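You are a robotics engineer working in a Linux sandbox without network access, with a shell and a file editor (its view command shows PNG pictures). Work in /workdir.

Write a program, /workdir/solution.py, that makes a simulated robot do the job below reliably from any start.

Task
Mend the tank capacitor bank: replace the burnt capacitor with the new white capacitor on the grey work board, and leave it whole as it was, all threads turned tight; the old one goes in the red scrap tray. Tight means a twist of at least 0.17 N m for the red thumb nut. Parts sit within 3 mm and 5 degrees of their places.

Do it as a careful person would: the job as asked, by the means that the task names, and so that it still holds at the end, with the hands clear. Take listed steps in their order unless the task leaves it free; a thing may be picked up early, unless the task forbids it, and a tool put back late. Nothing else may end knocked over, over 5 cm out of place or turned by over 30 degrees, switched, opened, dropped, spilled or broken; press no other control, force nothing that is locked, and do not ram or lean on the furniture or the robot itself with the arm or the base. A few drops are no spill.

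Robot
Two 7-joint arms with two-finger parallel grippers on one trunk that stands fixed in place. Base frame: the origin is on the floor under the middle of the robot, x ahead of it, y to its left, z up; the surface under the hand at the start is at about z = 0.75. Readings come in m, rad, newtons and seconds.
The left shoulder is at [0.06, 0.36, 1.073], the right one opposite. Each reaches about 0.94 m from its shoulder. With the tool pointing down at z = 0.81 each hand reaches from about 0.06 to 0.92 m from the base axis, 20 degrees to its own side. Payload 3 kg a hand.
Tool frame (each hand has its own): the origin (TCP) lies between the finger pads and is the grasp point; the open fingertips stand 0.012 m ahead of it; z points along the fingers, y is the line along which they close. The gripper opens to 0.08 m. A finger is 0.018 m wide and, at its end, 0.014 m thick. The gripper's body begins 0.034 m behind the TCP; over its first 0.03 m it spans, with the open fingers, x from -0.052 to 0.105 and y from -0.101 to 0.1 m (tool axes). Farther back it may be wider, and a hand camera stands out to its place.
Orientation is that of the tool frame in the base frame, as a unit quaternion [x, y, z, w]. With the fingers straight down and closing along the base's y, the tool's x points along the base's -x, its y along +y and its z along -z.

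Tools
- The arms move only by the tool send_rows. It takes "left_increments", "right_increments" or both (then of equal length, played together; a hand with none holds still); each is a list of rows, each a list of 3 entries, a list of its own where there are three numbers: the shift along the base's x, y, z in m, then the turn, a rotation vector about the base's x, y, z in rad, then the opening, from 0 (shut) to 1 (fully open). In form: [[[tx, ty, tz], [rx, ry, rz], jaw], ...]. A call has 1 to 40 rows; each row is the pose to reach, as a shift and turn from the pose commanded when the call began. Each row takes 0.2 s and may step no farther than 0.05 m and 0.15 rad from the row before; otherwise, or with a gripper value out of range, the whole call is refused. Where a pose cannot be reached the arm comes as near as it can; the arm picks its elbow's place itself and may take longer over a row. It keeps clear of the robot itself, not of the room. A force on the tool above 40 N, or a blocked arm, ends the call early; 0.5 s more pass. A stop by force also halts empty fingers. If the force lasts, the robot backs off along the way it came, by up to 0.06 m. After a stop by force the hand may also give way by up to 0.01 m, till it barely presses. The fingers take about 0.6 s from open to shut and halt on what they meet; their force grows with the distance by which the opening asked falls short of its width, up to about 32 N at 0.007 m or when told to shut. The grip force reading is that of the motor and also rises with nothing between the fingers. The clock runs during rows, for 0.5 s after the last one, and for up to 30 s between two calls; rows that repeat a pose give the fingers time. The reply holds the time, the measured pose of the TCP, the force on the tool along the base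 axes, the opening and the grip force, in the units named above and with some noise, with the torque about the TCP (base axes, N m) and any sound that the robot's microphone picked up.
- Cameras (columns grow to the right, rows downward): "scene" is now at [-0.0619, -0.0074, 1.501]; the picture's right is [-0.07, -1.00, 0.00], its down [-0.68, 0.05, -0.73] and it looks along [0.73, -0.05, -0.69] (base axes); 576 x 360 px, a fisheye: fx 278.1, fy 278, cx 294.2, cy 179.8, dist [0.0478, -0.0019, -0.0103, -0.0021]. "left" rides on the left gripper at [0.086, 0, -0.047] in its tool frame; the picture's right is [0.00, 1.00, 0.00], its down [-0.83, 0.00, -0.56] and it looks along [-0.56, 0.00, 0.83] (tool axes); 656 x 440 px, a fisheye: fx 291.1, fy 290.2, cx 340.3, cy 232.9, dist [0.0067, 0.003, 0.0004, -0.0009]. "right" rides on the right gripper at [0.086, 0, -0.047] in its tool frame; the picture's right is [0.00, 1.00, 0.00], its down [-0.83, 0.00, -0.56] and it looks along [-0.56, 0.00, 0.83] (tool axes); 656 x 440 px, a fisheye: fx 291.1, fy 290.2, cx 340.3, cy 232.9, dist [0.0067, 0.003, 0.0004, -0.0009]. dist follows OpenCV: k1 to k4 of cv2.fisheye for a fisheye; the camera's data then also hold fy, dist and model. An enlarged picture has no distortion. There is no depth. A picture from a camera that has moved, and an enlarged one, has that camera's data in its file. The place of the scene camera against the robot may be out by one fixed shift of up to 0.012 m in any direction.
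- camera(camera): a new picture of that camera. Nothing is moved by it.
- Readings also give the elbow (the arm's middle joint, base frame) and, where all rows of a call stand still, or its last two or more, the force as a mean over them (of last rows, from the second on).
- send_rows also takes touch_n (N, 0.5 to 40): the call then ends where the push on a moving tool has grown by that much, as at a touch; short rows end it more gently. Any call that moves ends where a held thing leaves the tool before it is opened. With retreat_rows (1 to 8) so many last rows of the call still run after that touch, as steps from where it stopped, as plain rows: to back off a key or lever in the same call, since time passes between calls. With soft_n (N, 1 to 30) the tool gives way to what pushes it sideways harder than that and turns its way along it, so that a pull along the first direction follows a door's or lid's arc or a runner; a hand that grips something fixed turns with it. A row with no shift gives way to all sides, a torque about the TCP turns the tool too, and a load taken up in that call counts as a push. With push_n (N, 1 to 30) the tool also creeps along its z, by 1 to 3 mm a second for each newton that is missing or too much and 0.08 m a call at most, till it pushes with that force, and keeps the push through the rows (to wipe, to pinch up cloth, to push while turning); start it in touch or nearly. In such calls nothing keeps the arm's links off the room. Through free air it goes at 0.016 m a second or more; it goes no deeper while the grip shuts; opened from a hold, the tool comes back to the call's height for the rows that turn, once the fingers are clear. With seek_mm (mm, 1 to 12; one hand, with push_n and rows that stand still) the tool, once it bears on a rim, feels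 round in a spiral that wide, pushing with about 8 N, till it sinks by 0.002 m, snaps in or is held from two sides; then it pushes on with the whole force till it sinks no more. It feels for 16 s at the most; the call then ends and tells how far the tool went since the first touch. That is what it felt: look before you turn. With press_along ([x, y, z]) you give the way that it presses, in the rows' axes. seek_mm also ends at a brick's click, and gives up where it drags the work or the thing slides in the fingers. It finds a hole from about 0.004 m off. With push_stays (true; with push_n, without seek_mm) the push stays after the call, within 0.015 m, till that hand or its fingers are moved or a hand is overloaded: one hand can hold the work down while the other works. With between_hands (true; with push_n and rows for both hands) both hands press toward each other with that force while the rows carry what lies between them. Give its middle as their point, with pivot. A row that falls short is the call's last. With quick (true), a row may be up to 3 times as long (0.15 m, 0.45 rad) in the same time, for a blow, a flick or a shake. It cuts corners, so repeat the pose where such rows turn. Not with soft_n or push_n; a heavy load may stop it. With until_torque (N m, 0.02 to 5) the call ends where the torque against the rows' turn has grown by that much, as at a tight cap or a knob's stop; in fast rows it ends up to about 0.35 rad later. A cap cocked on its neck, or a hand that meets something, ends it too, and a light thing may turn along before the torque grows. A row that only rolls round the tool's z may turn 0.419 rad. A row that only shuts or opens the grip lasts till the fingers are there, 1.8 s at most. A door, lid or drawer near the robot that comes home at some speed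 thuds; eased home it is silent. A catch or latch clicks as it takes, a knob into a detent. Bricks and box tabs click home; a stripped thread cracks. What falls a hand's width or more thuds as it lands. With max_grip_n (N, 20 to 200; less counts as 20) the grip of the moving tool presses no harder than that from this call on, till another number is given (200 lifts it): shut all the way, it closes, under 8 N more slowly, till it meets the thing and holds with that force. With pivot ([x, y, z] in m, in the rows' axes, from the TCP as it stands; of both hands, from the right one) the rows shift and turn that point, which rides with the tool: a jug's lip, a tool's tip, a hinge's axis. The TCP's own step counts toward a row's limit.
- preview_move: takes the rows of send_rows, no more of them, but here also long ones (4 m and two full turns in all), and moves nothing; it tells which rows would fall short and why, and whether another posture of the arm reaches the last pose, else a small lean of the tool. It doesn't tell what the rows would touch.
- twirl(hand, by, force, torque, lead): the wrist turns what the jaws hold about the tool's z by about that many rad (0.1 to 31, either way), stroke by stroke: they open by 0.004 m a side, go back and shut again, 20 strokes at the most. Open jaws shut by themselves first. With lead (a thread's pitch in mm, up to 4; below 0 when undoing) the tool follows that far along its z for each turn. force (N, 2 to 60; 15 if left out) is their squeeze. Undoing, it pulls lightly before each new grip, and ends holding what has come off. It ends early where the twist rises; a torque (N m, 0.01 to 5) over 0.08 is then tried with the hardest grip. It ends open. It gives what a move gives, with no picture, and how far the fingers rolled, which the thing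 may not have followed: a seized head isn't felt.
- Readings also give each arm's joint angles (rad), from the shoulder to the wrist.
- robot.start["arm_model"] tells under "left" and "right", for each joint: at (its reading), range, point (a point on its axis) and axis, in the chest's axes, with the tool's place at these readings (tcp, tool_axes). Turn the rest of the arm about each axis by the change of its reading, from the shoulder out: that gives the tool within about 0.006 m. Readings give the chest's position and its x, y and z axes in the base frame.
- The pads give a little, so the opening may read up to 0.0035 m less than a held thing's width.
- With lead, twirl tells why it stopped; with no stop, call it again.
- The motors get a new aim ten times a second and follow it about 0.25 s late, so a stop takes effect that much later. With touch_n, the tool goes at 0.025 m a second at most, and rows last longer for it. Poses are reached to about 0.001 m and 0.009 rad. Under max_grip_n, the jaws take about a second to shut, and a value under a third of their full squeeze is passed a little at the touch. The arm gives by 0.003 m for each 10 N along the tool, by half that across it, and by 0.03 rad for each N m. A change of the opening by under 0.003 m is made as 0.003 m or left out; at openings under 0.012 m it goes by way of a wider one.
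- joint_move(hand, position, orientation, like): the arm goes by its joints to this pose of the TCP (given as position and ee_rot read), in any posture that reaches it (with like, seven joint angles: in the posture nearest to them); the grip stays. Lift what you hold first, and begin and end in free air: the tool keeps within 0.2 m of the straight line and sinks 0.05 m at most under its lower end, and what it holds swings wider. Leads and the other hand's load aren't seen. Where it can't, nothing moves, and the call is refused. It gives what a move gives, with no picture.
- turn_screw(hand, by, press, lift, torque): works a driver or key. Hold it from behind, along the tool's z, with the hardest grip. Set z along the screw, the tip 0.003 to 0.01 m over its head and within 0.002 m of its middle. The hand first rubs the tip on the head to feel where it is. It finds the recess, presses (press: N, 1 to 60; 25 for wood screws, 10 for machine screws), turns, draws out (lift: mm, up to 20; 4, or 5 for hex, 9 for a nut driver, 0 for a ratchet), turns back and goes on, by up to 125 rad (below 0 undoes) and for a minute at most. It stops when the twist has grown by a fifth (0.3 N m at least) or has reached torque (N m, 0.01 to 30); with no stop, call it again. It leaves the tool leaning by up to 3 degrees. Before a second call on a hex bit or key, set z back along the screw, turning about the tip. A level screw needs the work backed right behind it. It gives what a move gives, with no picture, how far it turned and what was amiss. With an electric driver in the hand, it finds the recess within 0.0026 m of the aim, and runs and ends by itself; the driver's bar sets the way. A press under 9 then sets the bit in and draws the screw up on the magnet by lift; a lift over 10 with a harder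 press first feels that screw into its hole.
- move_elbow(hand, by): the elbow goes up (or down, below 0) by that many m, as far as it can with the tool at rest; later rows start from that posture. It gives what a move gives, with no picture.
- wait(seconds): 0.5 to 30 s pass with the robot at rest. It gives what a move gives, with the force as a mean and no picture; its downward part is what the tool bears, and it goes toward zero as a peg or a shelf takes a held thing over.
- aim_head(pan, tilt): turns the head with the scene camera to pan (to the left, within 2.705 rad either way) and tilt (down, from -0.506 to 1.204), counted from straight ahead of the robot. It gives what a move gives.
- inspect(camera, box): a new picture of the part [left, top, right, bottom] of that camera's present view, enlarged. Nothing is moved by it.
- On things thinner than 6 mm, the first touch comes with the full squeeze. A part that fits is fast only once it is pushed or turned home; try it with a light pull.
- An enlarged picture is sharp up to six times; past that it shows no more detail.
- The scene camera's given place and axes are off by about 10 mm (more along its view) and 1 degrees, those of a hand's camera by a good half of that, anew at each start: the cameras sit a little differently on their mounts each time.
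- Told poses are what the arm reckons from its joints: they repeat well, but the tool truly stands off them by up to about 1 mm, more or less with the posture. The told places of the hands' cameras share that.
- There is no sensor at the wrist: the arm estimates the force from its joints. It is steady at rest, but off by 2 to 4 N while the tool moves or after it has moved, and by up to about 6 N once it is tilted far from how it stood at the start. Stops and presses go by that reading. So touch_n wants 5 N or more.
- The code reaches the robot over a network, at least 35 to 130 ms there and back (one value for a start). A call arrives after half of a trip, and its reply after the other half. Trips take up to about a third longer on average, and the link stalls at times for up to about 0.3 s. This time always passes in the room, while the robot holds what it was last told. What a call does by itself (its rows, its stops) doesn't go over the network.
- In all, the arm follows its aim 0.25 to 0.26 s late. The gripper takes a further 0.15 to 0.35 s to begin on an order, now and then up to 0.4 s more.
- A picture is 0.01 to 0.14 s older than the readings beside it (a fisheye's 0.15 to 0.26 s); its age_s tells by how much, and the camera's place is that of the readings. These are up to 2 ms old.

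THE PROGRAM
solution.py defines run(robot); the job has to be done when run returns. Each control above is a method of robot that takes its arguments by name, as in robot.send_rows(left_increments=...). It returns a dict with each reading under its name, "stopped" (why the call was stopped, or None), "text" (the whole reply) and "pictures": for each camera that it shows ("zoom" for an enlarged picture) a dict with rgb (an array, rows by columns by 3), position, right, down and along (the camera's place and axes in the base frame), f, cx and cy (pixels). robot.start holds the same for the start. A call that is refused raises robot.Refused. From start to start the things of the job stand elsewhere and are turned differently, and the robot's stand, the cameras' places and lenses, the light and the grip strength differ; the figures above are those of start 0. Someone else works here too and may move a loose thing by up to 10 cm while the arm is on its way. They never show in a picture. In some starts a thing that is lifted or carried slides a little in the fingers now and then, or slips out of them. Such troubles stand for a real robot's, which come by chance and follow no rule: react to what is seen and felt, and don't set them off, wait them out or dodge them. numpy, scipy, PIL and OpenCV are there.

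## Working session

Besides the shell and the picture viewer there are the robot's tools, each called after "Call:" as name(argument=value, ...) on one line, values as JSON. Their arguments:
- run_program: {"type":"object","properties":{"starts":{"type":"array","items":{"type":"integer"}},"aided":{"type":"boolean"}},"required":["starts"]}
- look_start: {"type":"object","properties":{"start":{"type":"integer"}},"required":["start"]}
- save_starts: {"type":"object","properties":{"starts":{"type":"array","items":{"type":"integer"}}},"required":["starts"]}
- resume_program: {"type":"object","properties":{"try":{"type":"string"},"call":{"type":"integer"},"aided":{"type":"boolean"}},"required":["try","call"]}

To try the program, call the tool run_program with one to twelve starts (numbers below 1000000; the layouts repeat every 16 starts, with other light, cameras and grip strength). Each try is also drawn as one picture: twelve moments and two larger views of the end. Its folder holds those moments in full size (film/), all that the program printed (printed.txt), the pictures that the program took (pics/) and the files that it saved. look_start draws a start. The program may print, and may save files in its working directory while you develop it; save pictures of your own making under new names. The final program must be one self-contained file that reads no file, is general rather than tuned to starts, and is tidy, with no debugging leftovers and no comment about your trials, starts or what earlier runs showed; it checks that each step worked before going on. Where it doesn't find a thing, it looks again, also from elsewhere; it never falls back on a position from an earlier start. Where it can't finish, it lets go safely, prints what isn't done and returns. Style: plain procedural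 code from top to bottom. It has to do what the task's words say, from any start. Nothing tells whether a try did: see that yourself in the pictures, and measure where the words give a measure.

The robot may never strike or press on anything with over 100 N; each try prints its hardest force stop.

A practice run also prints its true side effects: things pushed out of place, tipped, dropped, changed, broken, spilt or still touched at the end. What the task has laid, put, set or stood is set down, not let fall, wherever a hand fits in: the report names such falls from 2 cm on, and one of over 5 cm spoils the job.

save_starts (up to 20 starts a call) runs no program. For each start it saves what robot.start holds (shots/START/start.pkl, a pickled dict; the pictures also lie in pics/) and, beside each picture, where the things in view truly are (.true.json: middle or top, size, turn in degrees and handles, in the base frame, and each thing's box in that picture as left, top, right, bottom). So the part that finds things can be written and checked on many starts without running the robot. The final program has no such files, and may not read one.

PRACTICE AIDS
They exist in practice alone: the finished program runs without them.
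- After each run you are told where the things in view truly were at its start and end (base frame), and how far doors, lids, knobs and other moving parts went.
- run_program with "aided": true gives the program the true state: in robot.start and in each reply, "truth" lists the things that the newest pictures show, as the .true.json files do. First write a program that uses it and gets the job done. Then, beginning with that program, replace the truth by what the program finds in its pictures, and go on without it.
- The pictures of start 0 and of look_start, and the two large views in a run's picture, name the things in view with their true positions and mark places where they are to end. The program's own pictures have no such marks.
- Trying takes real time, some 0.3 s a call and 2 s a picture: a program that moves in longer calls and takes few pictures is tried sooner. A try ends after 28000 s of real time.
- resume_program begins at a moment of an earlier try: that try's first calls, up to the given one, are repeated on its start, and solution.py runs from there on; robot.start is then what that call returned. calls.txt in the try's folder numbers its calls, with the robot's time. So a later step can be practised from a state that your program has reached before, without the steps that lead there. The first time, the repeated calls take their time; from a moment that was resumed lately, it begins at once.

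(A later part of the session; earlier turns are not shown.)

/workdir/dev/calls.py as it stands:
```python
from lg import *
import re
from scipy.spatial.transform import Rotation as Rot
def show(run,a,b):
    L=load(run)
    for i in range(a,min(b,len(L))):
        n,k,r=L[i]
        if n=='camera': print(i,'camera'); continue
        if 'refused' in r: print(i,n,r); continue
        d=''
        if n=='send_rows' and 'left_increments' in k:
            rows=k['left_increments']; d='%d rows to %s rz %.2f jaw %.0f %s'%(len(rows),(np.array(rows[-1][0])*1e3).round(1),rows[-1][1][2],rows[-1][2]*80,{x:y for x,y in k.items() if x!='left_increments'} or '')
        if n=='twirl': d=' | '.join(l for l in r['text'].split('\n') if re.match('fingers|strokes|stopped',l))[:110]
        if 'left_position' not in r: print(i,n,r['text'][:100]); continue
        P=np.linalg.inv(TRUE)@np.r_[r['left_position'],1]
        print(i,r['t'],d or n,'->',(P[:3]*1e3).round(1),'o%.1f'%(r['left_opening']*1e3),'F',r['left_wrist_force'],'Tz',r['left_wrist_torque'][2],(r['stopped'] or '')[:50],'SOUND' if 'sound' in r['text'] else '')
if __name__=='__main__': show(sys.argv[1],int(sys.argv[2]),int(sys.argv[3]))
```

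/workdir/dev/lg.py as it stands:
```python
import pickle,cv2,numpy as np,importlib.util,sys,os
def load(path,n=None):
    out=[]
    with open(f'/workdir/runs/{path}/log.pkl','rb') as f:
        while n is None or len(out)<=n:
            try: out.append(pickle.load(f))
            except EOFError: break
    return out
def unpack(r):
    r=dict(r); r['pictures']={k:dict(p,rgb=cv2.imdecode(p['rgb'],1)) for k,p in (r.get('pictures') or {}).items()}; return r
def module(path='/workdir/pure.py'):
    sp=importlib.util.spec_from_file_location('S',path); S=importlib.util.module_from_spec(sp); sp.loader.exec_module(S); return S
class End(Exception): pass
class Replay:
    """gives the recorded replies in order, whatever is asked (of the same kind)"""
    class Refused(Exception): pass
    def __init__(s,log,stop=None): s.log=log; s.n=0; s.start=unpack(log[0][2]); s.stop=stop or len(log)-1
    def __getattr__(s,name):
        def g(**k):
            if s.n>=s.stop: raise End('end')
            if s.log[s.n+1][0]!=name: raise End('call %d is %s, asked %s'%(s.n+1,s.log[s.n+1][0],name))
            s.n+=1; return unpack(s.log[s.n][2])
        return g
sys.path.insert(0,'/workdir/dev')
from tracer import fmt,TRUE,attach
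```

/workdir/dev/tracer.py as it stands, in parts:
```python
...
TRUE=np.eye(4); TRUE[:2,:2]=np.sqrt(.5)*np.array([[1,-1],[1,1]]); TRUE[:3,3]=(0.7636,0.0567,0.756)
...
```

Call:
run_program(starts=[2,3,4,5,6,7,9,10,11,12,13,15], aided=true)

```text
start 2: the program ran to its end; ended at 802 s after 354 calls; force stops 0; side effects: none; picture: runs/030_start2/film.png
truly, at the start (base frame, m): white capacitor middle [0.802, 0.095, 0.796], turned -135.0 degrees; white capacitor middle [0.776, 0.069, 0.796], turned -135.0 degrees; white capacitor middle [0.667, -0.073, 0.782], turned 123.0 degrees; white capacitor middle [0.725, 0.019, 0.796], turned -135.0 degrees; copper bus bar middle [0.764, 0.057, 0.824], turned -135.0 degrees; blue spacer sleeve middle [0.704, -0.003, 0.828], turned -135.0 degrees; yellow guard middle [0.764, 0.057, 0.846], turned -135.0 degrees; red thumb nut middle [0.823, 0.116, 0.847], turned -135.0 degrees; red thumb nut middle [0.704, -0.003, 0.847], turned -135.0 degrees; burnt capacitor middle [0.751, 0.044, 0.796], turned -135.0 degrees; red scrap tray top [0.559, -0.099, 0.76], turned -135.0 degrees; red scrap tray middle [0.559, -0.099, 0.77], turned -135.0 degrees; tank bank leaflet middle [0.827, -0.183, 0.883], turned -135.0 degrees
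truly, at the end (base frame, m): white capacitor middle [0.801, 0.097, 0.796], turned -135.0 degrees; white capacitor middle [0.775, 0.071, 0.796], turned -135.0 degrees; white capacitor middle [0.749, 0.046, 0.796], turned 78.0 degrees; white capacitor middle [0.724, 0.021, 0.796], turned -135.0 degrees; copper bus bar middle [0.763, 0.058, 0.824], turned -135.0 degrees; blue spacer sleeve middle [0.703, -0.001, 0.828], turned -167.0 degrees; yellow guard middle [0.762, 0.058, 0.846], turned -135.0 degrees; red thumb nut middle [0.822, 0.118, 0.847], turned 57.0 degrees; red thumb nut middle [0.703, -0.001, 0.847], turned 85.0 degrees; burnt capacitor middle [0.555, -0.099, 0.773], turned -134.0 degrees; red scrap tray top [0.558, -0.099, 0.76], turned -135.0 degrees; capacitor bank base middle [0.762, 0.059, 0.806], turned -135.0 degrees; grey work board middle [0.764, 0.057, 0.758], turned -135.0 degrees; tank bank leaflet middle [0.827, -0.183, 0.883], turned -135.0 degrees; red scrap tray middle [0.558, -0.099, 0.77], turned -135.0 degrees; supply lead plug middle [0.98, 0.032, 0.753], turned -135.0 degrees
truly, parts that move: bench supply voltage knob turns from 0 (shut) to 270 (open) degrees: 0 at the start, 0 to 0 on the way, 0 at the end
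DROP burnt capacitor t 281.1
Looking for the burnt capacitor again: it slipped out of the fingers.
The bank is mended.
t 801.9 cpu 42

start 3: the program ran to its end; ended at 801 s after 353 calls; force stops 0; side effects: none; picture: runs/030_start3/film.png
truly, at the start (base frame, m): white capacitor middle [0.802, 0.095, 0.796], turned -135.0 degrees; white capacitor middle [0.776, 0.069, 0.796], turned -135.0 degrees; white capacitor middle [0.645, -0.123, 0.782], turned 136.0 degrees; white capacitor middle [0.725, 0.019, 0.796], turned -135.0 degrees; copper bus bar middle [0.764, 0.057, 0.824], turned -135.0 degrees; blue spacer sleeve middle [0.704, -0.003, 0.828], turned -135.0 degrees; yellow guard middle [0.764, 0.057, 0.846], turned -135.0 degrees; red thumb nut middle [0.823, 0.116, 0.847], turned -135.0 degrees; red thumb nut middle [0.704, -0.003, 0.847], turned -135.0 degrees; burnt capacitor middle [0.751, 0.044, 0.796], turned -135.0 degrees; red scrap tray top [0.559, -0.099, 0.76], turned -135.0 degrees; red scrap tray middle [0.559, -0.099, 0.77], turned -135.0 degrees; tank bank leaflet middle [0.827, -0.183, 0.883], turned -135.0 degrees; capacitor bank base middle [0.764, 0.057, 0.806], turned -135.0 degrees; grey work board middle [0.764, 0.057, 0.758], turned -135.0 degrees
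truly, at the end (base frame, m): white capacitor middle [0.801, 0.095, 0.796], turned -135.0 degrees; white capacitor middle [0.775, 0.069, 0.796], turned -134.0 degrees; white capacitor middle [0.75, 0.043, 0.796], turned -148.0 degrees; white capacitor middle [0.725, 0.018, 0.796], turned -134.0 degrees; copper bus bar middle [0.763, 0.056, 0.824], turned -134.0 degrees; blue spacer sleeve middle [0.822, 0.116, 0.828], turned -179.0 degrees; blue spacer sleeve middle [0.704, -0.004, 0.827], turned -178.0 degrees; yellow guard middle [0.763, 0.055, 0.846], turned -134.0 degrees; red thumb nut middle [0.821, 0.117, 0.847], turned -42.0 degrees; red thumb nut middle [0.704, -0.003, 0.847], turned 5.0 degrees; burnt capacitor middle [0.56, -0.1, 0.786], turned 164.0 degrees; red scrap tray top [0.559, -0.099, 0.76], turned -135.0 degrees; capacitor bank base middle [0.763, 0.057, 0.806], turned -134.0 degrees; grey work board middle [0.764, 0.056, 0.758], turned -135.0 degrees; tank bank leaflet middle [0.827, -0.183, 0.883], turned -135.0 degrees; red scrap tray middle [0.559, -0.099, 0.77], turned -135.0 degrees
truly, parts that move: bench supply voltage knob turns from 0 (shut) to 270 (open) degrees: 0 at the start, 0 to 0 on the way, 0 at the end
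DROP bus bar t 249.5
Looking for the bus bar again: it slipped out of the fingers.
DROP guard t 424.1
Looking for the guard again: it slipped out of the fingers.
The bank is mended.
t 800.6 cpu 68

start 4: the program ran to its end; ended at 559 s after 235 calls; force stops 0; side effects: bank burnt was dropped, not set down; picture: runs/030_start4/film.png
truly, at the start (base frame, m): white capacitor middle [0.802, 0.095, 0.796], turned -135.0 degrees; white capacitor middle [0.776, 0.069, 0.796], turned -135.0 degrees; white capacitor middle [0.75, 0.164, 0.782], turned -9.0 degrees; white capacitor middle [0.725, 0.019, 0.796], turned -135.0 degrees; copper bus bar middle [0.764, 0.057, 0.824], turned -135.0 degrees; blue spacer sleeve middle [0.823, 0.116, 0.828], turned -135.0 degrees; blue spacer sleeve middle [0.704, -0.003, 0.828], turned -135.0 degrees; yellow guard middle [0.764, 0.057, 0.846], turned -135.0 degrees; red thumb nut middle [0.823, 0.116, 0.847], turned -135.0 degrees; red thumb nut middle [0.704, -0.003, 0.847], turned -135.0 degrees; burnt capacitor middle [0.751, 0.044, 0.796], turned -135.0 degrees; red scrap tray top [0.61, -0.146, 0.76], turned 115.0 degrees; red scrap tray middle [0.61, -0.146, 0.77], turned 115.0 degrees; tank bank leaflet middle [0.827, -0.183, 0.883], turned -135.0 degrees; capacitor bank base middle [0.764, 0.057, 0.806], turned -135.0 degrees; gate transformer board middle [0.838, -0.444, 0.764], turned 40.0 degrees
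truly, at the end (base frame, m): white capacitor middle [0.802, 0.096, 0.796], turned -135.0 degrees; white capacitor middle [0.777, 0.071, 0.796], turned -135.0 degrees; white capacitor middle [0.75, 0.164, 0.782], turned -9.0 degrees; white capacitor middle [0.726, 0.02, 0.796], turned -135.0 degrees; copper bus bar middle [0.554, 0.018, 0.758], turned -135.0 degrees; blue spacer sleeve middle [0.832, 0.238, 0.765], turned -178.0 degrees; blue spacer sleeve middle [0.634, 0.097, 0.759], turned -139.0 degrees; yellow guard middle [0.653, 0.169, 0.759], turned -136.0 degrees; red thumb nut middle [0.798, 0.204, 0.762], turned 22.0 degrees; red thumb nut middle [0.639, 0.047, 0.762], turned 58.0 degrees; burnt capacitor middle [0.747, -0.115, 0.765], turned 135.0 degrees; red scrap tray top [0.606, -0.149, 0.76], turned 117.0 degrees; tank bank leaflet middle [0.827, -0.184, 0.883], turned -135.0 degrees; capacitor bank base middle [0.764, 0.058, 0.806], turned -135.0 degrees; red scrap tray middle [0.606, -0.149, 0.77], turned 117.0 degrees; grey work board middle [0.764, 0.057, 0.758], turned -135.0 degrees
DROP burnt capacitor t 305.8
Looking for the burnt capacitor again: it slipped out of the fingers.
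Looking for the burnt capacitor again: there was no room for the fingers round it.
Looking for the burnt capacitor again: there was no room for the fingers round it.
Looking for the burnt capacitor again: there was no room for the fingers round it.
Looking for the burnt capacitor again: there was no room for the fingers round it.
Looking for the burnt capacitor again: there was no room for the fingers round it.
Looking for the burnt capacitor again: there was no room for the fingers round it.
Looking for the burnt capacitor again: there was no room for the fingers round it.
Looking for the burnt capacitor again: there was no room for the fingers round it.
Looking for the burnt capacitor again: there was no room for the fingers round it.
Stopped: the burnt capacitor does not go where it belongs. Not done: putting the burnt capacitor in the tray, fitting the new capacitor, putting the bank together, tightening the nuts.
t 558.9 cpu 123

start 5: the program ran to its end; ended at 866 s after 377 calls; force stops 0; side effects: none; picture: runs/030_start5/film.png
truly, at the start (base frame, m): white capacitor middle [0.802, 0.095, 0.796], turned -135.0 degrees; white capacitor middle [0.776, 0.069, 0.796], turned -135.0 degrees; white capacitor middle [0.642, -0.158, 0.782], turned -144.0 degrees; white capacitor middle [0.725, 0.019, 0.796], turned -135.0 degrees; copper bus bar middle [0.764, 0.057, 0.824], turned -135.0 degrees; blue spacer sleeve middle [0.704, -0.003, 0.828], turned -135.0 degrees; yellow guard middle [0.764, 0.057, 0.846], turned -135.0 degrees; red thumb nut middle [0.823, 0.116, 0.847], turned -135.0 degrees; red thumb nut middle [0.704, -0.003, 0.847], turned -135.0 degrees; burnt capacitor middle [0.751, 0.044, 0.796], turned -135.0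 degrees; red scrap tray top [0.595, -0.047, 0.76], turned -110.0 degrees; red scrap tray middle [0.595, -0.047, 0.77], turned -110.0 degrees; tank bank leaflet middle [0.82, -0.196, 0.883], turned -136.0 degrees; capacitor bank base middle [0.764, 0.057, 0.806], turned -135.0 degrees; grey work board middle [0.764, 0.057, 0.758], turned -135.0 degrees
truly, at the end (base frame, m): white capacitor middle [0.802, 0.095, 0.796], turned -135.0 degrees; white capacitor middle [0.777, 0.07, 0.796], turned -135.0 degrees; white capacitor middle [0.752, 0.044, 0.796], turned -68.0 degrees; white capacitor middle [0.727, 0.018, 0.796], turned -134.0 degrees; copper bus bar middle [0.764, 0.057, 0.824], turned -134.0 degrees; blue spacer sleeve middle [0.823, 0.117, 0.828], turned 179.0 degrees; blue spacer sleeve middle [0.706, -0.003, 0.828], turned 179.0 degrees; yellow guard middle [0.764, 0.057, 0.846], turned -135.0 degrees; red thumb nut middle [0.823, 0.117, 0.847], turned 125.0 degrees; red thumb nut middle [0.705, -0.003, 0.847], turned 54.0 degrees; burnt capacitor middle [0.595, -0.049, 0.786], turned -75.0 degrees; red scrap tray top [0.595, -0.048, 0.76], turned -110.0 degrees; capacitor bank base middle [0.764, 0.057, 0.806], turned -135.0 degrees; grey work board middle [0.764, 0.056, 0.758], turned -135.0 degrees; red scrap tray middle [0.595, -0.048, 0.77], turned -110.0 degrees; tank bank leaflet middle [0.82, -0.196, 0.883], turned -136.0 degrees
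DROP burnt capacitor t 296.3
Looking for the burnt capacitor again: it slipped out of the fingers.
DROP bus bar t 399.2
Looking for the bus bar again: it slipped out of the fingers.
The bank is mended.
t 866.2 cpu 72

start 6: the program ran to its end; ended at 886 s after 420 calls; force stops 0; side effects: none; picture: runs/030_start6/film.png
truly, at the start (base frame, m): white capacitor middle [0.802, 0.095, 0.796], turned -135.0 degrees; white capacitor middle [0.776, 0.069, 0.796], turned -135.0 degrees; white capacitor middle [0.6, -0.025, 0.782], turned -9.0 degrees; white capacitor middle [0.725, 0.018, 0.796], turned -135.0 degrees; copper bus bar middle [0.764, 0.057, 0.824], turned -135.0 degrees; blue spacer sleeve middle [0.823, 0.116, 0.828], turned -135.0 degrees; blue spacer sleeve middle [0.704, -0.003, 0.828], turned -135.0 degrees; yellow guard middle [0.764, 0.057, 0.846], turned -135.0 degrees; red thumb nut middle [0.823, 0.116, 0.847], turned -135.0 degrees; red thumb nut middle [0.704, -0.003, 0.847], turned -135.0 degrees; burnt capacitor middle [0.751, 0.044, 0.796], turned -135.0 degrees; red scrap tray top [0.559, -0.099, 0.76], turned -135.0 degrees; red scrap tray middle [0.559, -0.099, 0.77], turned -135.0 degrees; tank bank leaflet middle [0.841, -0.166, 0.883], turned -135.0 degrees; capacitor bank base middle [0.764, 0.057, 0.806], turned -135.0 degrees
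truly, at the end (base frame, m): white capacitor middle [0.802, 0.096, 0.796], turned -135.0 degrees; white capacitor middle [0.776, 0.07, 0.796], turned -135.0 degrees; white capacitor middle [0.751, 0.044, 0.796], turned -68.0 degrees; white capacitor middle [0.726, 0.019, 0.796], turned -134.0 degrees; copper bus bar middle [0.763, 0.057, 0.824], turned -134.0 degrees; blue spacer sleeve middle [0.823, 0.117, 0.828], turned -179.0 degrees; blue spacer sleeve middle [0.706, -0.003, 0.827], turned 160.0 degrees; yellow guard middle [0.764, 0.056, 0.846], turned -134.0 degrees; red thumb nut middle [0.823, 0.117, 0.847], turned 88.0 degrees; red thumb nut middle [0.705, -0.003, 0.847], turned 7.0 degrees; burnt capacitor middle [0.559, -0.101, 0.786], turned -75.0 degrees; red scrap tray top [0.559, -0.1, 0.76], turned -135.0 degrees; capacitor bank base middle [0.764, 0.057, 0.806], turned -134.0 degrees; grey work board middle [0.764, 0.056, 0.758], turned -135.0 degrees; tank bank leaflet middle [0.841, -0.166, 0.883], turned -135.0 degrees; red scrap tray middle [0.559, -0.1, 0.77], turned -135.0 degrees
truly, parts that move: bench supply current limit knob turns from 0 (shut) to 270 (open) degrees: 135 at the start, 135 to 135 on the way, 135 at the end
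Looking for the nut 2 again: it slipped out of the fingers.
DROP sleeve 1 t 245.5
Looking for the sleeve 1 again: it slipped out of the fingers.
DROP sleeve 1 t 273.4
Looking for the sleeve 1 again: it slipped out of the fingers.
DROP sleeve 2 t 318.0
Looking for the sleeve 2 again: it slipped out of the fingers.
DROP guard t 477.7
Looking for the guard again: it slipped out of the fingers.
DROP nut 1 t 566.1
Looking for the nut 1 again: it slipped out of the fingers.
The bank is mended.
t 886.0 cpu 50

start 7: the program ran to its end; ended at 798 s after 390 calls; force stops 0; side effects: none; picture: runs/030_start7/film.png
truly, at the start (base frame, m): white capacitor middle [0.802, 0.095, 0.796], turned -135.0 degrees; white capacitor middle [0.776, 0.069, 0.796], turned -135.0 degrees; white capacitor middle [0.641, -0.027, 0.782], turned 0.0 degrees; white capacitor middle [0.725, 0.019, 0.796], turned -135.0 degrees; copper bus bar middle [0.764, 0.057, 0.824], turned -135.0 degrees; blue spacer sleeve middle [0.823, 0.116, 0.828], turned -135.0 degrees; blue spacer sleeve middle [0.704, -0.003, 0.828], turned -135.0 degrees; yellow guard middle [0.764, 0.057, 0.846], turned -135.0 degrees; red thumb nut middle [0.823, 0.116, 0.847], turned -135.0 degrees; red thumb nut middle [0.704, -0.003, 0.847], turned -135.0 degrees; burnt capacitor middle [0.751, 0.044, 0.796], turned -135.0 degrees; red scrap tray top [0.559, -0.099, 0.76], turned -135.0 degrees; red scrap tray middle [0.559, -0.099, 0.77], turned -135.0 degrees; tank bank leaflet middle [0.816, -0.204, 0.883], turned -135.0 degrees; capacitor bank base middle [0.764, 0.057, 0.806], turned -135.0 degrees; grey work board middle [0.764, 0.057, 0.758], turned -135.0 degrees
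truly, at the end (base frame, m): white capacitor middle [0.804, 0.097, 0.796], turned -135.0 degrees; white capacitor middle [0.778, 0.071, 0.796], turned -135.0 degrees; white capacitor middle [0.753, 0.046, 0.796], turned 46.0 degrees; white capacitor middle [0.727, 0.021, 0.796], turned -135.0 degrees; copper bus bar middle [0.765, 0.059, 0.824], turned -135.0 degrees; blue spacer sleeve middle [0.825, 0.117, 0.828], turned 179.0 degrees; blue spacer sleeve middle [0.706, -0.001, 0.828], turned 180.0 degrees; yellow guard middle [0.766, 0.059, 0.846], turned -136.0 degrees; red thumb nut middle [0.825, 0.118, 0.847], turned 100.0 degrees; red thumb nut middle [0.706, -0.001, 0.847], turned 62.0 degrees; burnt capacitor middle [0.561, -0.1, 0.786], turned -76.0 degrees; red scrap tray top [0.559, -0.099, 0.76], turned -135.0 degrees; capacitor bank base middle [0.765, 0.059, 0.806], turned -135.0 degrees; grey work board middle [0.764, 0.057, 0.758], turned -135.0 degrees; tank bank leaflet middle [0.816, -0.204, 0.883], turned -135.0 degrees; red scrap tray middle [0.559, -0.099, 0.77], turned -135.0 degrees
truly, parts that move: bench supply voltage knob turns from 0 (shut) to 270 (open) degrees: 0 at the start, 0 to 0 on the way, 0 at the end
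DROP guard t 198.3
Looking for the guard again: it slipped out of the fingers.
DROP sleeve 1 t 256.8
Looking for the sleeve 1 again: it slipped out of the fingers.
DROP new capacitor t 355.7
Looking for the new capacitor again: it slipped out of the fingers.
The bank is mended.
t 797.8 cpu 50

start 9: the program ran to its end; ended at 821 s after 387 calls; force stops 0; side effects: none; picture: runs/030_start9/film.png
truly, at the start (base frame, m): white capacitor middle [0.802, 0.095, 0.796], turned -135.0 degrees; white capacitor middle [0.776, 0.069, 0.796], turned -135.0 degrees; white capacitor middle [0.643, -0.027, 0.782], turned 134.0 degrees; white capacitor middle [0.725, 0.018, 0.796], turned -135.0 degrees; copper bus bar middle [0.764, 0.057, 0.824], turned -135.0 degrees; blue spacer sleeve middle [0.823, 0.116, 0.828], turned -135.0 degrees; blue spacer sleeve middle [0.704, -0.003, 0.828], turned -135.0 degrees; yellow guard middle [0.764, 0.057, 0.846], turned -135.0 degrees; red thumb nut middle [0.823, 0.116, 0.847], turned -135.0 degrees; red thumb nut middle [0.704, -0.003, 0.847], turned -135.0 degrees; burnt capacitor middle [0.751, 0.044, 0.796], turned -135.0 degrees; red scrap tray top [0.559, -0.099, 0.76], turned -135.0 degrees; red scrap tray middle [0.559, -0.099, 0.77], turned -135.0 degrees; tank bank leaflet middle [0.827, -0.184, 0.883], turned -135.0 degrees
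truly, at the end (base frame, m): white capacitor middle [0.802, 0.094, 0.796], turned -135.0 degrees; white capacitor middle [0.777, 0.068, 0.796], turned -135.0 degrees; white capacitor middle [0.751, 0.042, 0.796], turned -166.0 degrees; white capacitor middle [0.726, 0.017, 0.796], turned -134.0 degrees; copper bus bar middle [0.763, 0.056, 0.824], turned -135.0 degrees; blue spacer sleeve middle [0.823, 0.115, 0.828], turned 180.0 degrees; blue spacer sleeve middle [0.705, -0.005, 0.827], turned 179.0 degrees; yellow guard middle [0.764, 0.054, 0.846], turned -135.0 degrees; red thumb nut middle [0.823, 0.115, 0.847], turned 93.0 degrees; red thumb nut middle [0.705, -0.004, 0.847], turned -54.0 degrees; burnt capacitor middle [0.559, -0.1, 0.786], turned -76.0 degrees; red scrap tray top [0.559, -0.1, 0.76], turned -135.0 degrees; capacitor bank base middle [0.764, 0.056, 0.806], turned -135.0 degrees; grey work board middle [0.764, 0.056, 0.758], turned -135.0 degrees; tank bank leaflet middle [0.827, -0.184, 0.883], turned -135.0 degrees; red scrap tray middle [0.559, -0.1, 0.77], turned -135.0 degrees
Looking for the nut 1 again: it slipped out of the fingers.
DROP guard t 388.8
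Looking for the guard again: it slipped out of the fingers.
Looking for the guard again: it slipped out of the fingers.
The bank is mended.
t 820.9 cpu 65

start 10: the program ran to its end; ended at 915 s after 486 calls; force stops 0; side effects: none; picture: runs/030_start10/film.png
truly, at the start (base frame, m): white capacitor middle [0.802, 0.095, 0.796], turned -135.0 degrees; white capacitor middle [0.776, 0.069, 0.796], turned -135.0 degrees; white capacitor middle [0.752, 0.147, 0.782], turned 106.0 degrees; white capacitor middle [0.725, 0.019, 0.796], turned -135.0 degrees; copper bus bar middle [0.764, 0.057, 0.824], turned -135.0 degrees; blue spacer sleeve middle [0.823, 0.116, 0.828], turned -135.0 degrees; blue spacer sleeve middle [0.704, -0.003, 0.828], turned -135.0 degrees; yellow guard middle [0.764, 0.057, 0.846], turned -135.0 degrees; red thumb nut middle [0.823, 0.116, 0.847], turned -135.0 degrees; red thumb nut middle [0.704, -0.003, 0.847], turned -135.0 degrees; burnt capacitor middle [0.751, 0.044, 0.796], turned -135.0 degrees; red scrap tray top [0.559, -0.099, 0.76], turned -135.0 degrees; red scrap tray middle [0.559, -0.099, 0.77], turned -135.0 degrees; tank bank leaflet middle [0.821, -0.193, 0.883], turned -136.0 degrees; capacitor bank base middle [0.764, 0.057, 0.806], turned -135.0 degrees; gate transformer board middle [0.838, -0.444, 0.764], turned 40.0 degrees
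truly, at the end (base frame, m): white capacitor middle [0.803, 0.094, 0.796], turned -135.0 degrees; white capacitor middle [0.777, 0.069, 0.796], turned -135.0 degrees; white capacitor middle [0.752, 0.043, 0.796], turned 46.0 degrees; white capacitor middle [0.727, 0.018, 0.796], turned -135.0 degrees; copper bus bar middle [0.765, 0.056, 0.824], turned -135.0 degrees; blue spacer sleeve middle [0.824, 0.115, 0.828], turned 153.0 degrees; blue spacer sleeve middle [0.705, -0.003, 0.828], turned 178.0 degrees; yellow guard middle [0.764, 0.055, 0.846], turned -135.0 degrees; red thumb nut middle [0.824, 0.116, 0.847], turned 58.0 degrees; red thumb nut middle [0.705, -0.003, 0.847], turned 92.0 degrees; burnt capacitor middle [0.56, -0.1, 0.786], turned 166.0 degrees; red scrap tray top [0.559, -0.099, 0.76], turned -135.0 degrees; capacitor bank base middle [0.765, 0.056, 0.806], turned -135.0 degrees; grey work board middle [0.764, 0.056, 0.758], turned -135.0 degrees; tank bank leaflet middle [0.821, -0.193, 0.883], turned -136.0 degrees; red scrap tray middle [0.559, -0.099, 0.77], turned -135.0 degrees
truly, parts that move: bench supply voltage knob turns from 0 (shut) to 270 (open) degrees: 0 at the start, 0 to 0 on the way, 0 at the end
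DROP new capacitor t 289.5
Looking for the new capacitor again: it slipped out of the fingers.
DROP sleeve 2 t 367.5
Looking for the sleeve 2 again: it slipped out of the fingers.
Looking for the sleeve 2 again: there was no room for the fingers round it.
Looking for the sleeve 2 again: there was no room for the fingers round it.
Looking for the sleeve 2 again: there was no room for the fingers round it.
DROP sleeve 1 t 564.5
Looking for the sleeve 1 again: it slipped out of the fingers.
The bank is mended.
t 914.6 cpu 73

start 11: the program ran to its end; ended at 432 s after 285 calls; force stops 0; side effects: none; picture: runs/030_start11/film.png
truly, at the start (base frame, m): white capacitor middle [0.802, 0.095, 0.796], turned -135.0 degrees; white capacitor middle [0.776, 0.069, 0.796], turned -135.0 degrees; white capacitor middle [0.709, 0.117, 0.782], turned -99.0 degrees; white capacitor middle [0.725, 0.019, 0.796], turned -135.0 degrees; copper bus bar middle [0.764, 0.057, 0.824], turned -135.0 degrees; blue spacer sleeve middle [0.704, -0.003, 0.828], turned -135.0 degrees; yellow guard middle [0.764, 0.057, 0.846], turned -135.0 degrees; red thumb nut middle [0.823, 0.116, 0.847], turned -135.0 degrees; red thumb nut middle [0.704, -0.003, 0.847], turned -135.0 degrees; burnt capacitor middle [0.751, 0.044, 0.796], turned -135.0 degrees; red scrap tray top [0.559, -0.099, 0.76], turned -135.0 degrees; red scrap tray middle [0.559, -0.099, 0.77], turned -135.0 degrees; tank bank leaflet middle [0.817, -0.196, 0.883], turned -137.0 degrees; capacitor bank base middle [0.764, 0.057, 0.806], turned -135.0 degrees; gate transformer board middle [0.838, -0.444, 0.764], turned 40.0 degrees; grey work board middle [0.764, 0.057, 0.758], turned -135.0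 degrees
truly, at the end (base frame, m): white capacitor middle [0.802, 0.094, 0.796], turned -135.0 degrees; white capacitor middle [0.709, 0.117, 0.782], turned -99.0 degrees; white capacitor middle [0.725, 0.018, 0.796], turned -136.0 degrees; copper bus bar middle [0.763, 0.056, 0.825], turned -135.0 degrees; blue spacer sleeve middle [0.704, -0.003, 0.828], turned -136.0 degrees; yellow guard middle [0.763, 0.056, 0.847], turned -136.0 degrees; red thumb nut middle [0.823, 0.115, 0.847], turned -135.0 degrees; red thumb nut middle [0.456, -0.036, 0.756], turned 86.0 degrees; red scrap tray top [0.559, -0.099, 0.76], turned -135.0 degrees; red scrap tray middle [0.559, -0.099, 0.77], turned -135.0 degrees; capacitor bank base middle [0.764, 0.056, 0.806], turned -135.0 degrees; grey work board middle [0.764, 0.057, 0.758], turned -135.0 degrees; tank bank leaflet middle [0.817, -0.196, 0.883], turned -137.0 degrees
DROP nut 1 t 95.9
Looking for the nut 1 again: it slipped out of the fingers.
Looking for the nut 1 again: the fingers did not close on it.
Stopped: the nut 1 does not go where it belongs. Not done: taking the bank apart, putting the burnt capacitor in the tray, fitting the new capacitor, putting the bank together, tightening the nuts.
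t 431.8 cpu 43

start 12: the program ran to its end; ended at 1237 s after 555 calls; force stops 0; side effects: none; picture: runs/030_start12/film.png
truly, at the start (base frame, m): white capacitor middle [0.802, 0.095, 0.796], turned -135.0 degrees; white capacitor middle [0.776, 0.069, 0.796], turned -135.0 degrees; white capacitor middle [0.664, 0.057, 0.782], turned 66.0 degrees; white capacitor middle [0.725, 0.019, 0.796], turned -135.0 degrees; copper bus bar middle [0.764, 0.057, 0.824], turned -135.0 degrees; blue spacer sleeve middle [0.823, 0.116, 0.828], turned -135.0 degrees; blue spacer sleeve middle [0.704, -0.003, 0.828], turned -135.0 degrees; yellow guard middle [0.764, 0.057, 0.846], turned -135.0 degrees; red thumb nut middle [0.823, 0.116, 0.847], turned -135.0 degrees; red thumb nut middle [0.704, -0.003, 0.847], turned -135.0 degrees; burnt capacitor middle [0.751, 0.044, 0.796], turned -135.0 degrees; red scrap tray top [0.595, -0.057, 0.76], turned -18.0 degrees; red scrap tray middle [0.595, -0.057, 0.77], turned -18.0 degrees; tank bank leaflet middle [0.827, -0.183, 0.883], turned -135.0 degrees; capacitor bank base middle [0.764, 0.057, 0.806], turned -135.0 degrees; grey work board middle [0.764, 0.057, 0.758], turned -135.0 degrees
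truly, at the end (base frame, m): white capacitor middle [0.803, 0.096, 0.796], turned -136.0 degrees; white capacitor middle [0.777, 0.071, 0.796], turned -136.0 degrees; white capacitor middle [0.751, 0.046, 0.796], turned 5.0 degrees; white capacitor middle [0.726, 0.021, 0.796], turned -135.0 degrees; copper bus bar middle [0.764, 0.058, 0.824], turned -135.0 degrees; blue spacer sleeve middle [0.824, 0.118, 0.828], turned 178.0 degrees; blue spacer sleeve middle [0.704, 0.0, 0.828], turned 178.0 degrees; yellow guard middle [0.764, 0.059, 0.846], turned -136.0 degrees; red thumb nut middle [0.824, 0.117, 0.847], turned 58.0 degrees; red thumb nut middle [0.704, 0.0, 0.847], turned -3.0 degrees; burnt capacitor middle [0.6, -0.057, 0.773], turned 45.0 degrees; red scrap tray top [0.595, -0.058, 0.76], turned -19.0 degrees; capacitor bank base middle [0.764, 0.059, 0.806], turned -136.0 degrees; grey work board middle [0.764, 0.057, 0.758], turned -135.0 degrees; red scrap tray middle [0.595, -0.058, 0.77], turned -19.0 degrees; tank bank leaflet middle [0.827, -0.183, 0.883], turned -135.0 degrees
truly, parts that move: bench supply voltage knob turns from 0 (shut) to 270 (open) degrees: 0 at the start, 0 to 0 on the way, 0 at the end
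DROP guard t 203.8
Looking for the guard again: it slipped out of the fingers.
DROP burnt capacitor t 325.9
Looking for the burnt capacitor again: it slipped out of the fingers.
Looking for the burnt capacitor again: there was no room for the fingers round it.
DROP bus bar t 449.5
Looking for the bus bar again: it slipped out of the fingers.
DROP bus bar t 506.1
Looking for the bus bar again: it slipped out of the fingers.
DROP bus bar t 556.5
Looking for the bus bar again: it slipped out of the fingers.
DROP bus bar t 603.4
Looking for the bus bar again: it slipped out of the fingers.
DROP nut 2 t 657.7
Looking for the nut 2 again: it slipped out of the fingers.
Looking for the bus bar again: there was no room for the fingers round it.
DROP guard t 854.1
Looking for the guard again: it slipped out of the fingers.
The bank is mended.
t 1237.0 cpu 262

start 13: the program ran to its end; ended at 1092 s after 520 calls; force stops 1, the hardest at 40 N; side effects: none; picture: runs/030_start13/film.png
truly, at the start (base frame, m): white capacitor middle [0.802, 0.095, 0.796], turned -135.0 degrees; white capacitor middle [0.776, 0.069, 0.796], turned -135.0 degrees; white capacitor middle [0.615, 0.004, 0.782], turned -35.0 degrees; white capacitor middle [0.725, 0.018, 0.796], turned -135.0 degrees; copper bus bar middle [0.764, 0.057, 0.824], turned -135.0 degrees; blue spacer sleeve middle [0.823, 0.116, 0.828], turned -135.0 degrees; blue spacer sleeve middle [0.704, -0.003, 0.828], turned -135.0 degrees; yellow guard middle [0.764, 0.057, 0.846], turned -135.0 degrees; red thumb nut middle [0.823, 0.116, 0.847], turned -135.0 degrees; red thumb nut middle [0.704, -0.003, 0.847], turned -135.0 degrees; burnt capacitor middle [0.751, 0.044, 0.796], turned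 -135.0 degrees; red scrap tray top [0.559, -0.099, 0.76], turned -135.0 degrees; red scrap tray middle [0.559, -0.099, 0.77], turned -135.0 degrees; tank bank leaflet middle [0.827, -0.184, 0.883], turned -135.0 degrees; capacitor bank base middle [0.764, 0.057, 0.806], turned -135.0 degrees; grey work board middle [0.764, 0.057, 0.758], turned -135.0 degrees
truly, at the end (base frame, m): white capacitor middle [0.799, 0.098, 0.796], turned -134.0 degrees; white capacitor middle [0.774, 0.072, 0.796], turned -134.0 degrees; white capacitor middle [0.749, 0.046, 0.796], turned -92.0 degrees; white capacitor middle [0.725, 0.02, 0.796], turned -133.0 degrees; copper bus bar middle [0.762, 0.059, 0.824], turned -134.0 degrees; blue spacer sleeve middle [0.82, 0.12, 0.828], turned -165.0 degrees; blue spacer sleeve middle [0.704, -0.002, 0.827], turned 158.0 degrees; yellow guard middle [0.762, 0.058, 0.846], turned -134.0 degrees; red thumb nut middle [0.82, 0.12, 0.847], turned 93.0 degrees; red thumb nut middle [0.704, -0.002, 0.847], turned -82.0 degrees; burnt capacitor middle [0.554, -0.102, 0.773], turned 45.0 degrees; red scrap tray top [0.559, -0.099, 0.76], turned -135.0 degrees; capacitor bank base middle [0.762, 0.059, 0.806], turned -134.0 degrees; grey work board middle [0.764, 0.056, 0.758], turned -135.0 degrees; tank bank leaflet middle [0.827, -0.184, 0.883], turned -135.0 degrees; red scrap tray middle [0.559, -0.099, 0.77], turned -135.0 degrees
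truly, parts that move: bench supply voltage knob turns from 0 (shut) to 270 (open) degrees: 0 at the start, 0 to 0 on the way, 0 at the end
DROP burnt capacitor t 269.3
Looking for the burnt capacitor again: it slipped out of the fingers.
DROP new capacitor t 385.3
Looking for the new capacitor again: it slipped out of the fingers.
DROP new capacitor t 594.5
Looking for the new capacitor again: it slipped out of the fingers.
The bank is mended.
t 1092.3 cpu 144

start 15: the program ran to its end; ended at 1404 s after 834 calls; force stops 0; side effects: none; picture: runs/030_start15/film.png
truly, at the start (base frame, m): white capacitor middle [0.802, 0.095, 0.796], turned -135.0 degrees; white capacitor middle [0.776, 0.069, 0.796], turned -135.0 degrees; white capacitor middle [0.689, -0.124, 0.782], turned 26.0 degrees; white capacitor middle [0.725, 0.019, 0.796], turned -135.0 degrees; copper bus bar middle [0.764, 0.057, 0.824], turned -135.0 degrees; blue spacer sleeve middle [0.823, 0.116, 0.828], turned -135.0 degrees; blue spacer sleeve middle [0.704, -0.003, 0.828], turned -135.0 degrees; yellow guard middle [0.764, 0.057, 0.846], turned -135.0 degrees; red thumb nut middle [0.823, 0.116, 0.847], turned -135.0 degrees; red thumb nut middle [0.704, -0.003, 0.847], turned -135.0 degrees; burnt capacitor middle [0.751, 0.044, 0.796], turned -135.0 degrees; red scrap tray top [0.559, -0.099, 0.76], turned -135.0 degrees; tank bank leaflet middle [0.827, -0.183, 0.883], turned -135.0 degrees; red scrap tray middle [0.559, -0.099, 0.77], turned -135.0 degrees; capacitor bank base middle [0.764, 0.057, 0.806], turned -135.0 degrees; grey work board middle [0.764, 0.057, 0.758], turned -135.0 degrees
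truly, at the end (base frame, m): white capacitor middle [0.801, 0.097, 0.796], turned -135.0 degrees; white capacitor middle [0.776, 0.072, 0.796], turned -135.0 degrees; white capacitor middle [0.75, 0.046, 0.796], turned 12.0 degrees; white capacitor middle [0.726, 0.02, 0.796], turned -134.0 degrees; copper bus bar middle [0.763, 0.059, 0.824], turned -134.0 degrees; blue spacer sleeve middle [0.822, 0.118, 0.828], turned 11.0 degrees; blue spacer sleeve middle [0.704, -0.001, 0.828], turned -22.0 degrees; yellow guard middle [0.763, 0.058, 0.846], turned -135.0 degrees; red thumb nut middle [0.822, 0.119, 0.847], turned -128.0 degrees; red thumb nut middle [0.704, -0.001, 0.847], turned 84.0 degrees; burnt capacitor middle [0.559, -0.099, 0.786], turned -75.0 degrees; red scrap tray top [0.559, -0.099, 0.76], turned -135.0 degrees; capacitor bank base middle [0.763, 0.059, 0.806], turned -135.0 degrees; grey work board middle [0.764, 0.057, 0.758], turned -135.0 degrees; tank bank leaflet middle [0.827, -0.183, 0.883], turned -135.0 degrees; red scrap tray middle [0.559, -0.099, 0.77], turned -135.0 degrees
truly, parts that move: bench supply voltage knob turns from 0 (shut) to 270 (open) degrees: 0 at the start, 0 to 0 on the way, 0 at the end
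DROP nut 2 t 176.7
Looking for the nut 2 again: it slipped out of the fingers.
DROP guard t 280.5
Looking for the guard again: it slipped out of the fingers.
Looking for the sleeve 2 again: it slipped out of the fingers.
DROP new capacitor t 434.1
Looking for the new capacitor again: it slipped out of the fingers.
DROP new capacitor t 472.6
Looking for the new capacitor again: it slipped out of the fingers.
Looking for the new capacitor again: there was no room for the fingers round it.
DROP bus bar t 717.9
Looking for the bus bar again: it slipped out of the fingers.
DROP sleeve 2 t 787.6
Looking for the sleeve 2 again: it slipped out of the fingers.
DROP sleeve 1 t 839.1
Looking for the sleeve 1 again: it slipped out of the fingers.
DROP sleeve 1 t 865.9
Looking for the sleeve 1 again: it slipped out of the fingers.
DROP sleeve 1 t 950.2
Looking for the sleeve 1 again: it slipped out of the fingers.
DROP nut 1 t 1083.6
Looking for the nut 1 again: it slipped out of the fingers.
The bank is mended.
t 1403.5 cpu 180
```

```bash
cd /workdir; grep -v "search\|track_bank" runs/030_start11/trace.txt | sed -n 8,60p | cut -c1-150
```

```text
  25.9 14    spot new capacitor (pic,pic,pic,pic) = None <2.3 81.3 -0.6 y-48.4 l0.0> board <-1.9 1.1 -0.6 y-0.1 l0.0>
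  25.9 14 > transfer nut 1 parked
  33.8 17    aim plan_turn nut 1 -1 0.04 = <-85.7 0.4 100.2 y-97.9 l0.0> 
  93.2 34    lift nut 1 = None grip [-0.  -0.1 15.3]
  99.4 39 > find nut 1
 110.2 45    examine nut 1 <-92.1 70.9 -0.6 y-44.8 l0.0> = True <-92.5 70.9 12.4 y-45.4 l0.0> loose
 118.8 52    aim plan_grasp nut 1 parked 0.05 = <-92.5 70.9 15.9 y104.9 l30.1> 
 124.4 56    lift nut 1 = None grip [ 1.9 -0.   2.8]
 133.4 60    track_load = None grip [ 1.9 -0.   1.3]
 135.0 63    track_load = None grip [ 1.9 -0.   1.3]
 135.0 64    aim plan_release nut 1 parked 0.016 = <-199.4 145.3 9.9 y-45.1 l35.7> 
 137.7 66    sink 0.7659 0.008 = 0.002286 F[-0.2, -0.7, 0.2]
 140.0 69 > find nut 1
 151.8 76    examine nut 1 <-180.9 125.9 6.4 y-95.2 l0.0> = True <-180.3 126.5 6.4 y-97.0 l0.0> loose
 158.5 82    aim plan_grasp nut 1 parked 0.05 = <-180.3 126.5 9.9 y89.9 l25.8> 
 163.9 86    lift nut 1 = None grip [2.  0.  3.3]
 172.1 90    track_load = None grip [2.  0.  1.1]
 173.7 93    track_load = None grip [ 2.  -0.   1.3]
 173.7 94    aim plan_release nut 1 parked 0.016 = <-199.5 145.3 9.7 y-45.1 l39.4> 
 176.6 96    sink 0.7657 0.008 = 0.001713 F[1.6, -1.1, 0.7]
 178.7 99 > find nut 1
 190.7 106    examine nut 1 <-179.9 124.7 6.4 y-33.2 l0.0> = True <-180.5 126.5 6.4 y-33.8 l0.0> loose
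 197.9 112    aim plan_grasp nut 1 parked 0.05 = <-180.5 126.5 9.9 y89.9 l25.8> 
 203.3 116    lift nut 1 = None grip [2.1 0.  3.1]
 211.4 120    track_load = None grip [2.1 0.  1.4]
 212.8 123    track_load = None grip [2.1 0.  1.8]
 212.8 124    aim plan_release nut 1 parked 0.016 = <-199.8 145.6 10.0 y-45.1 l39.7> 
 215.5 126    sink 0.766 0.008 = 0.0009286 F[0.6, -0.7, 0.5]
 217.8 129 > find nut 1
 229.8 136    examine nut 1 <-182.1 126.8 6.4 y-121.1 l0.0> = True <-182.3 127.6 6.4 y-125.1 l0.0> loose
 236.6 142    aim plan_grasp nut 1 parked 0.05 = <-182.3 127.6 9.9 y89.9 l25.8> 
 242.2 146    lift nut 1 = None grip [ 2.1 -0.   3.1]
 250.2 150    track_load = None grip [2.1 0.  1.6]
 251.6 153    track_load = None grip [2.1 0.  1.7]
 251.6 154    aim plan_release nut 1 parked 0.016 = <-199.7 145.5 9.9 y-45.1 l39.5> 
 254.4 156    sink 0.7659 0.008 = 0.001871 F[0.3, -0.2, 1.5]
 256.7 159 > find nut 1
 268.8 166    examine nut 1 <-179.8 128.1 6.4 y13.1 l0.0> = True <-180.0 128.4 6.4 y13.4 l0.0> loose
 275.8 172    aim plan_grasp nut 1 parked 0.05 = <-180.0 128.4 9.9 y89.9 l25.8> 
 281.2 176    lift nut 1 = None grip [1.8 0.  3.5]
 289.4 180    track_load = None grip [1.8 0.  2.2]
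 289.4 181    aim plan_release nut 1 parked 0.016 = <-200.0 145.8 9.4 y-45.1 l45.4> 
 292.3 183    sink 0.7654 0.008 = 0.0007573 F[0.0, 0.7, 2.3]
 294.6 186    track nut 1 = False <-197.3 143.3 9.2 y-143.2 l55.0> 0.4362
 294.6 186 > find nut 1
 306.9 193    examine nut 1 <-200.0 147.8 5.7 y45.7 l90.0> = True <-188.7 136.2 5.7 y-135.6 l90.0> loose
 313.1 198    aim plan_grasp nut 1 parked 0.05 = <-195.7 143.4 10.7 y-45.6 l47.3> 
 318.3 202    lift nut 1 = None grip [ 3.3  0.  10.4]
 326.1 205    track_load = None grip [ 3.3  0.  10.5]
 326.1 205    aim plan_release nut 1 parked 0.016 = <-193.6 141.6 8.6 y89.9 l11.1> 
 328.8 207    sink 0.7646 0.008 = 3.838e-05 F[0.8, -0.4, -0.6]
 331.1 210 > find nut 1
 338.6 216    examine nut 1 <-192.8 145.0 -6.6 y3.0 l0.0> = True <-192.7 145.9 6.4 y-0.4 l0.0> loose
```

```bash
cd /workdir && grep -v "search\|track_bank" runs/030_start4/trace.txt | grep -A14 "find burnt" | head -24 | cut -c1-150; cd dev; cat > fstop.py <<'E'
from calls import *
run=sys.argv[1]; L=load(run)
for i,(n,k,r) in enumerate(L):
    if n=='send_rows' and r.get('stopped') and 'as much as was asked' not in r['stopped'] and 'held thing' not in r['stopped']:
        show(run,i-4,i+4); print(r['stopped']); print()
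E
python3 fstop.py 030_start13 | cut -c1-200
```

```text
 309.8 145 > find burnt capacitor
 323.5 151    examine burnt capacitor <-151.5 -110.2 6.9 y89.7 l90.0> = True <-104.9 -108.7 8.7 y-90.2 l85.5> loose
 323.5 151    aim plan_grasp burnt capacitor tray 0.05 = None 
 323.5 151    aim plan_grasp burnt capacitor parked 0.05 = None 
 323.5 151 > make_room burnt capacitor
 333.3 154 > find burnt capacitor
 347.2 160    examine burnt capacitor <-106.0 -110.6 6.9 y-90.3 l90.0> = True <-105.6 -109.0 8.6 y-95.3 l86.3> loose
 347.2 160    aim plan_grasp burnt capacitor tray 0.05 = None 
 347.2 160    aim plan_grasp burnt capacitor parked 0.05 = None 
 347.2 160 > make_room burnt capacitor
 357.4 163 > find burnt capacitor
 372.5 169    examine burnt capacitor <-105.7 -110.5 6.9 y-90.2 l90.0> = True <-105.4 -108.9 9.1 y-87.3 l87.0> loose
 372.5 169    aim plan_grasp burnt capacitor tray 0.05 = None 
 372.5 169    aim plan_grasp burnt capacitor parked 0.05 = None 
 372.5 169 > make_room burnt capacitor
 382.4 172 > find burnt capacitor
 397.3 178    examine burnt capacitor <-106.0 -110.4 6.9 y-90.2 l90.0> = True <-105.6 -109.8 7.4 y-88.4 l88.0> loose
 397.3 178    aim plan_grasp burnt capacitor tray 0.05 = None 
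 397.3 178    aim plan_grasp burnt capacitor parked 0.05 = None 
 397.3 178 > make_room burnt capacitor
 407.1 181 > find burnt capacitor
 422.7 187    examine burnt capacitor <-106.0 -110.4 6.9 y-90.3 l90.0> = True <-105.6 -109.3 8.4 y-87.9 l87.4> loose
 422.7 187    aim plan_grasp burnt capacitor tray 0.05 = None 
 422.7 187    aim plan_grasp burnt capacitor parked 0.05 = None 
117 249.5 9 rows to [ 0.   0.  44.1] rz 0.00 jaw 0 {'touch_n': 15} -> [ -0.8   0.3 125.4] o19.2 F [0.4, 1.1, -1.0] Tz -0.1  
118 252.6 12 rows to [-63.6 106.8 -93.9] rz -0.00 jaw 0  -> [ 29.3 119.7  31.6] o19.2 F [0.6, 0.9, -1.0] Tz -0.06  
119 camera
120 254.0 3 rows to [-0.5  1.   1.4] rz 0.01 jaw 0  -> [ 30.2 121.3  32.6] o19.2 F [0.2, 0.9, -1.4] Tz -0.03  
121 255.4 5 rows to [  0.    0.  -23.6] rz 0.00 jaw 0 {'touch_n': 7} -> [ 30.4 121.1  17.3] o19.2 F [-1.3, 0.9, 0.3] Tz -0.02 stopped in row 5 (left hand): the force on the too 
122 256.6 1 rows to [0. 0. 0.] rz 0.00 jaw 32  -> [ 30.4 121.1  17.3] o32.2 F [-1.0, 1.0, 0.4] Tz 0.01  
123 257.8 3 rows to [ 0.  0. 30.] rz 0.00 jaw 32  -> [ 30.5 121.1  47.3] o32.2 F [0.3, 0.3, 0.7] Tz -0.13  
124 camera
stopped in row 5 (left hand): the force on the tool passed its limit at 40 N (the readings are from after the stop); the commanded pose is now the measured one
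```

```bash
cd /workdir && grep -v "search\|track_bank" runs/030_start11/trace.txt | sed -n 61,90p | cut -c1-150; cd dev; python3 - <<'E'
from lg import *
L=load('030_start11'); last=None
for i,(n,k,r) in enumerate(L):
    if n=='camera' and i>40:
        t=[(tuple((np.linalg.inv(TRUE)@np.r_[q['centre'],1]*1e3)[:3].round()),q['tilt']) for q in r.get('truth') or [] if 'nut' in q['name'] and q['centre'][2]<0.78]
        if t!=last and t: print(i,t)
        last=t or last
E
```

```text
 349.3 223    aim plan_grasp nut 1 parked 0.05 = <-192.7 145.9 9.9 y179.9 l47.3> 
 354.7 227    lift nut 1 = None grip [-3.1  0.   2.4]
 361.7 231    track_load = None grip [-3.1 -0.   1.7]
 361.7 232    aim plan_release nut 1 parked 0.016 = <-193.6 149.2 9.5 y89.9 l24.0> 
 364.6 234    sink 0.7655 0.008 = 0.0004044 F[0.7, -0.5, -0.1]
 366.9 237    track nut 1 = False <-193.6 145.6 9.2 y91.1 l54.3> 0.4362
 366.9 237 > find nut 1
 374.4 243    examine nut 1 <-199.0 150.3 5.7 y-5.4 l90.0> = True <-199.8 150.3 5.7 y-1.1 l90.0> loose
 380.9 246    track scrap tray = True <-255.4 33.6 -0.6 y0.2 l0.0> 0
 380.9 247    aim plan_grasp nut 1 parked 0.05 = <-199.9 146.3 10.7 y88.9 l21.5> 
 386.5 251    lift nut 1 = None grip [1.9 0.  5.7]
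 388.9 253    track_load = None grip [ 1.9 -0.   6. ]
 388.9 253    aim plan_release nut 1 parked 0.016 = <-193.6 144.0 8.4 y89.9 l8.3> 
 391.6 255    sink 0.7644 0.008 = -0.0003156 F[0.1, 0.0, 0.6]
 393.7 258 > find nut 1
 401.1 264    examine nut 1 <-210.2 176.1 -6.6 y-1.7 l0.0> = True <-210.5 175.6 6.4 y-3.4 l0.0> loose
 408.4 270    aim plan_grasp nut 1 parked 0.05 = <-210.5 175.6 9.9 y89.9 l34.4> 
 415.7 276 > find nut 1
 425.4 282    examine nut 1 <-280.8 163.1 5.7 y-11.8 l90.0> = True <-283.2 152.8 6.4 y-10.1 l0.0> loose
 425.4 282 > withdraw
41 [((np.float64(-91.0), np.float64(70.0), np.float64(6.0)), 180)]
60 [((np.float64(-193.0), np.float64(139.0), np.float64(22.0)), 106)]
63 [((np.float64(-193.0), np.float64(139.0), np.float64(21.0)), 114)]
69 [((np.float64(-179.0), np.float64(126.0), np.float64(0.0)), 180)]
93 [((np.float64(-193.0), np.float64(138.0), np.float64(22.0)), 117)]
120 [((np.float64(-195.0), np.float64(139.0), np.float64(23.0)), 109)]
123 [((np.float64(-193.0), np.float64(139.0), np.float64(22.0)), 115)]
129 [((np.float64(-181.0), np.float64(127.0), np.float64(0.0)), 180)]
150 [((np.float64(-193.0), np.float64(139.0), np.float64(23.0)), 109)]
153 [((np.float64(-193.0), np.float64(139.0), np.float64(23.0)), 114)]
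159 [((np.float64(-178.0), np.float64(128.0), np.float64(0.0)), 180)]
186 [((np.float64(-194.0), np.float64(142.0), np.float64(7.0)), 90)]
205 [((np.float64(-194.0), np.float64(138.0), np.float64(22.0)), 149)]
210 [((np.float64(-191.0), np.float64(145.0), np.float64(0.0)), 180)]
237 [((np.float64(-199.0), np.float64(143.0), np.float64(7.0)), 90)]
253 [((np.float64(-193.0), np.float64(139.0), np.float64(22.0)), 60)]
258 [((np.float64(-210.0), np.float64(175.0), np.float64(0.0)), 180)]
278 [((np.float64(-283.0), np.float64(152.0), np.float64(0.0)), 180)]
```

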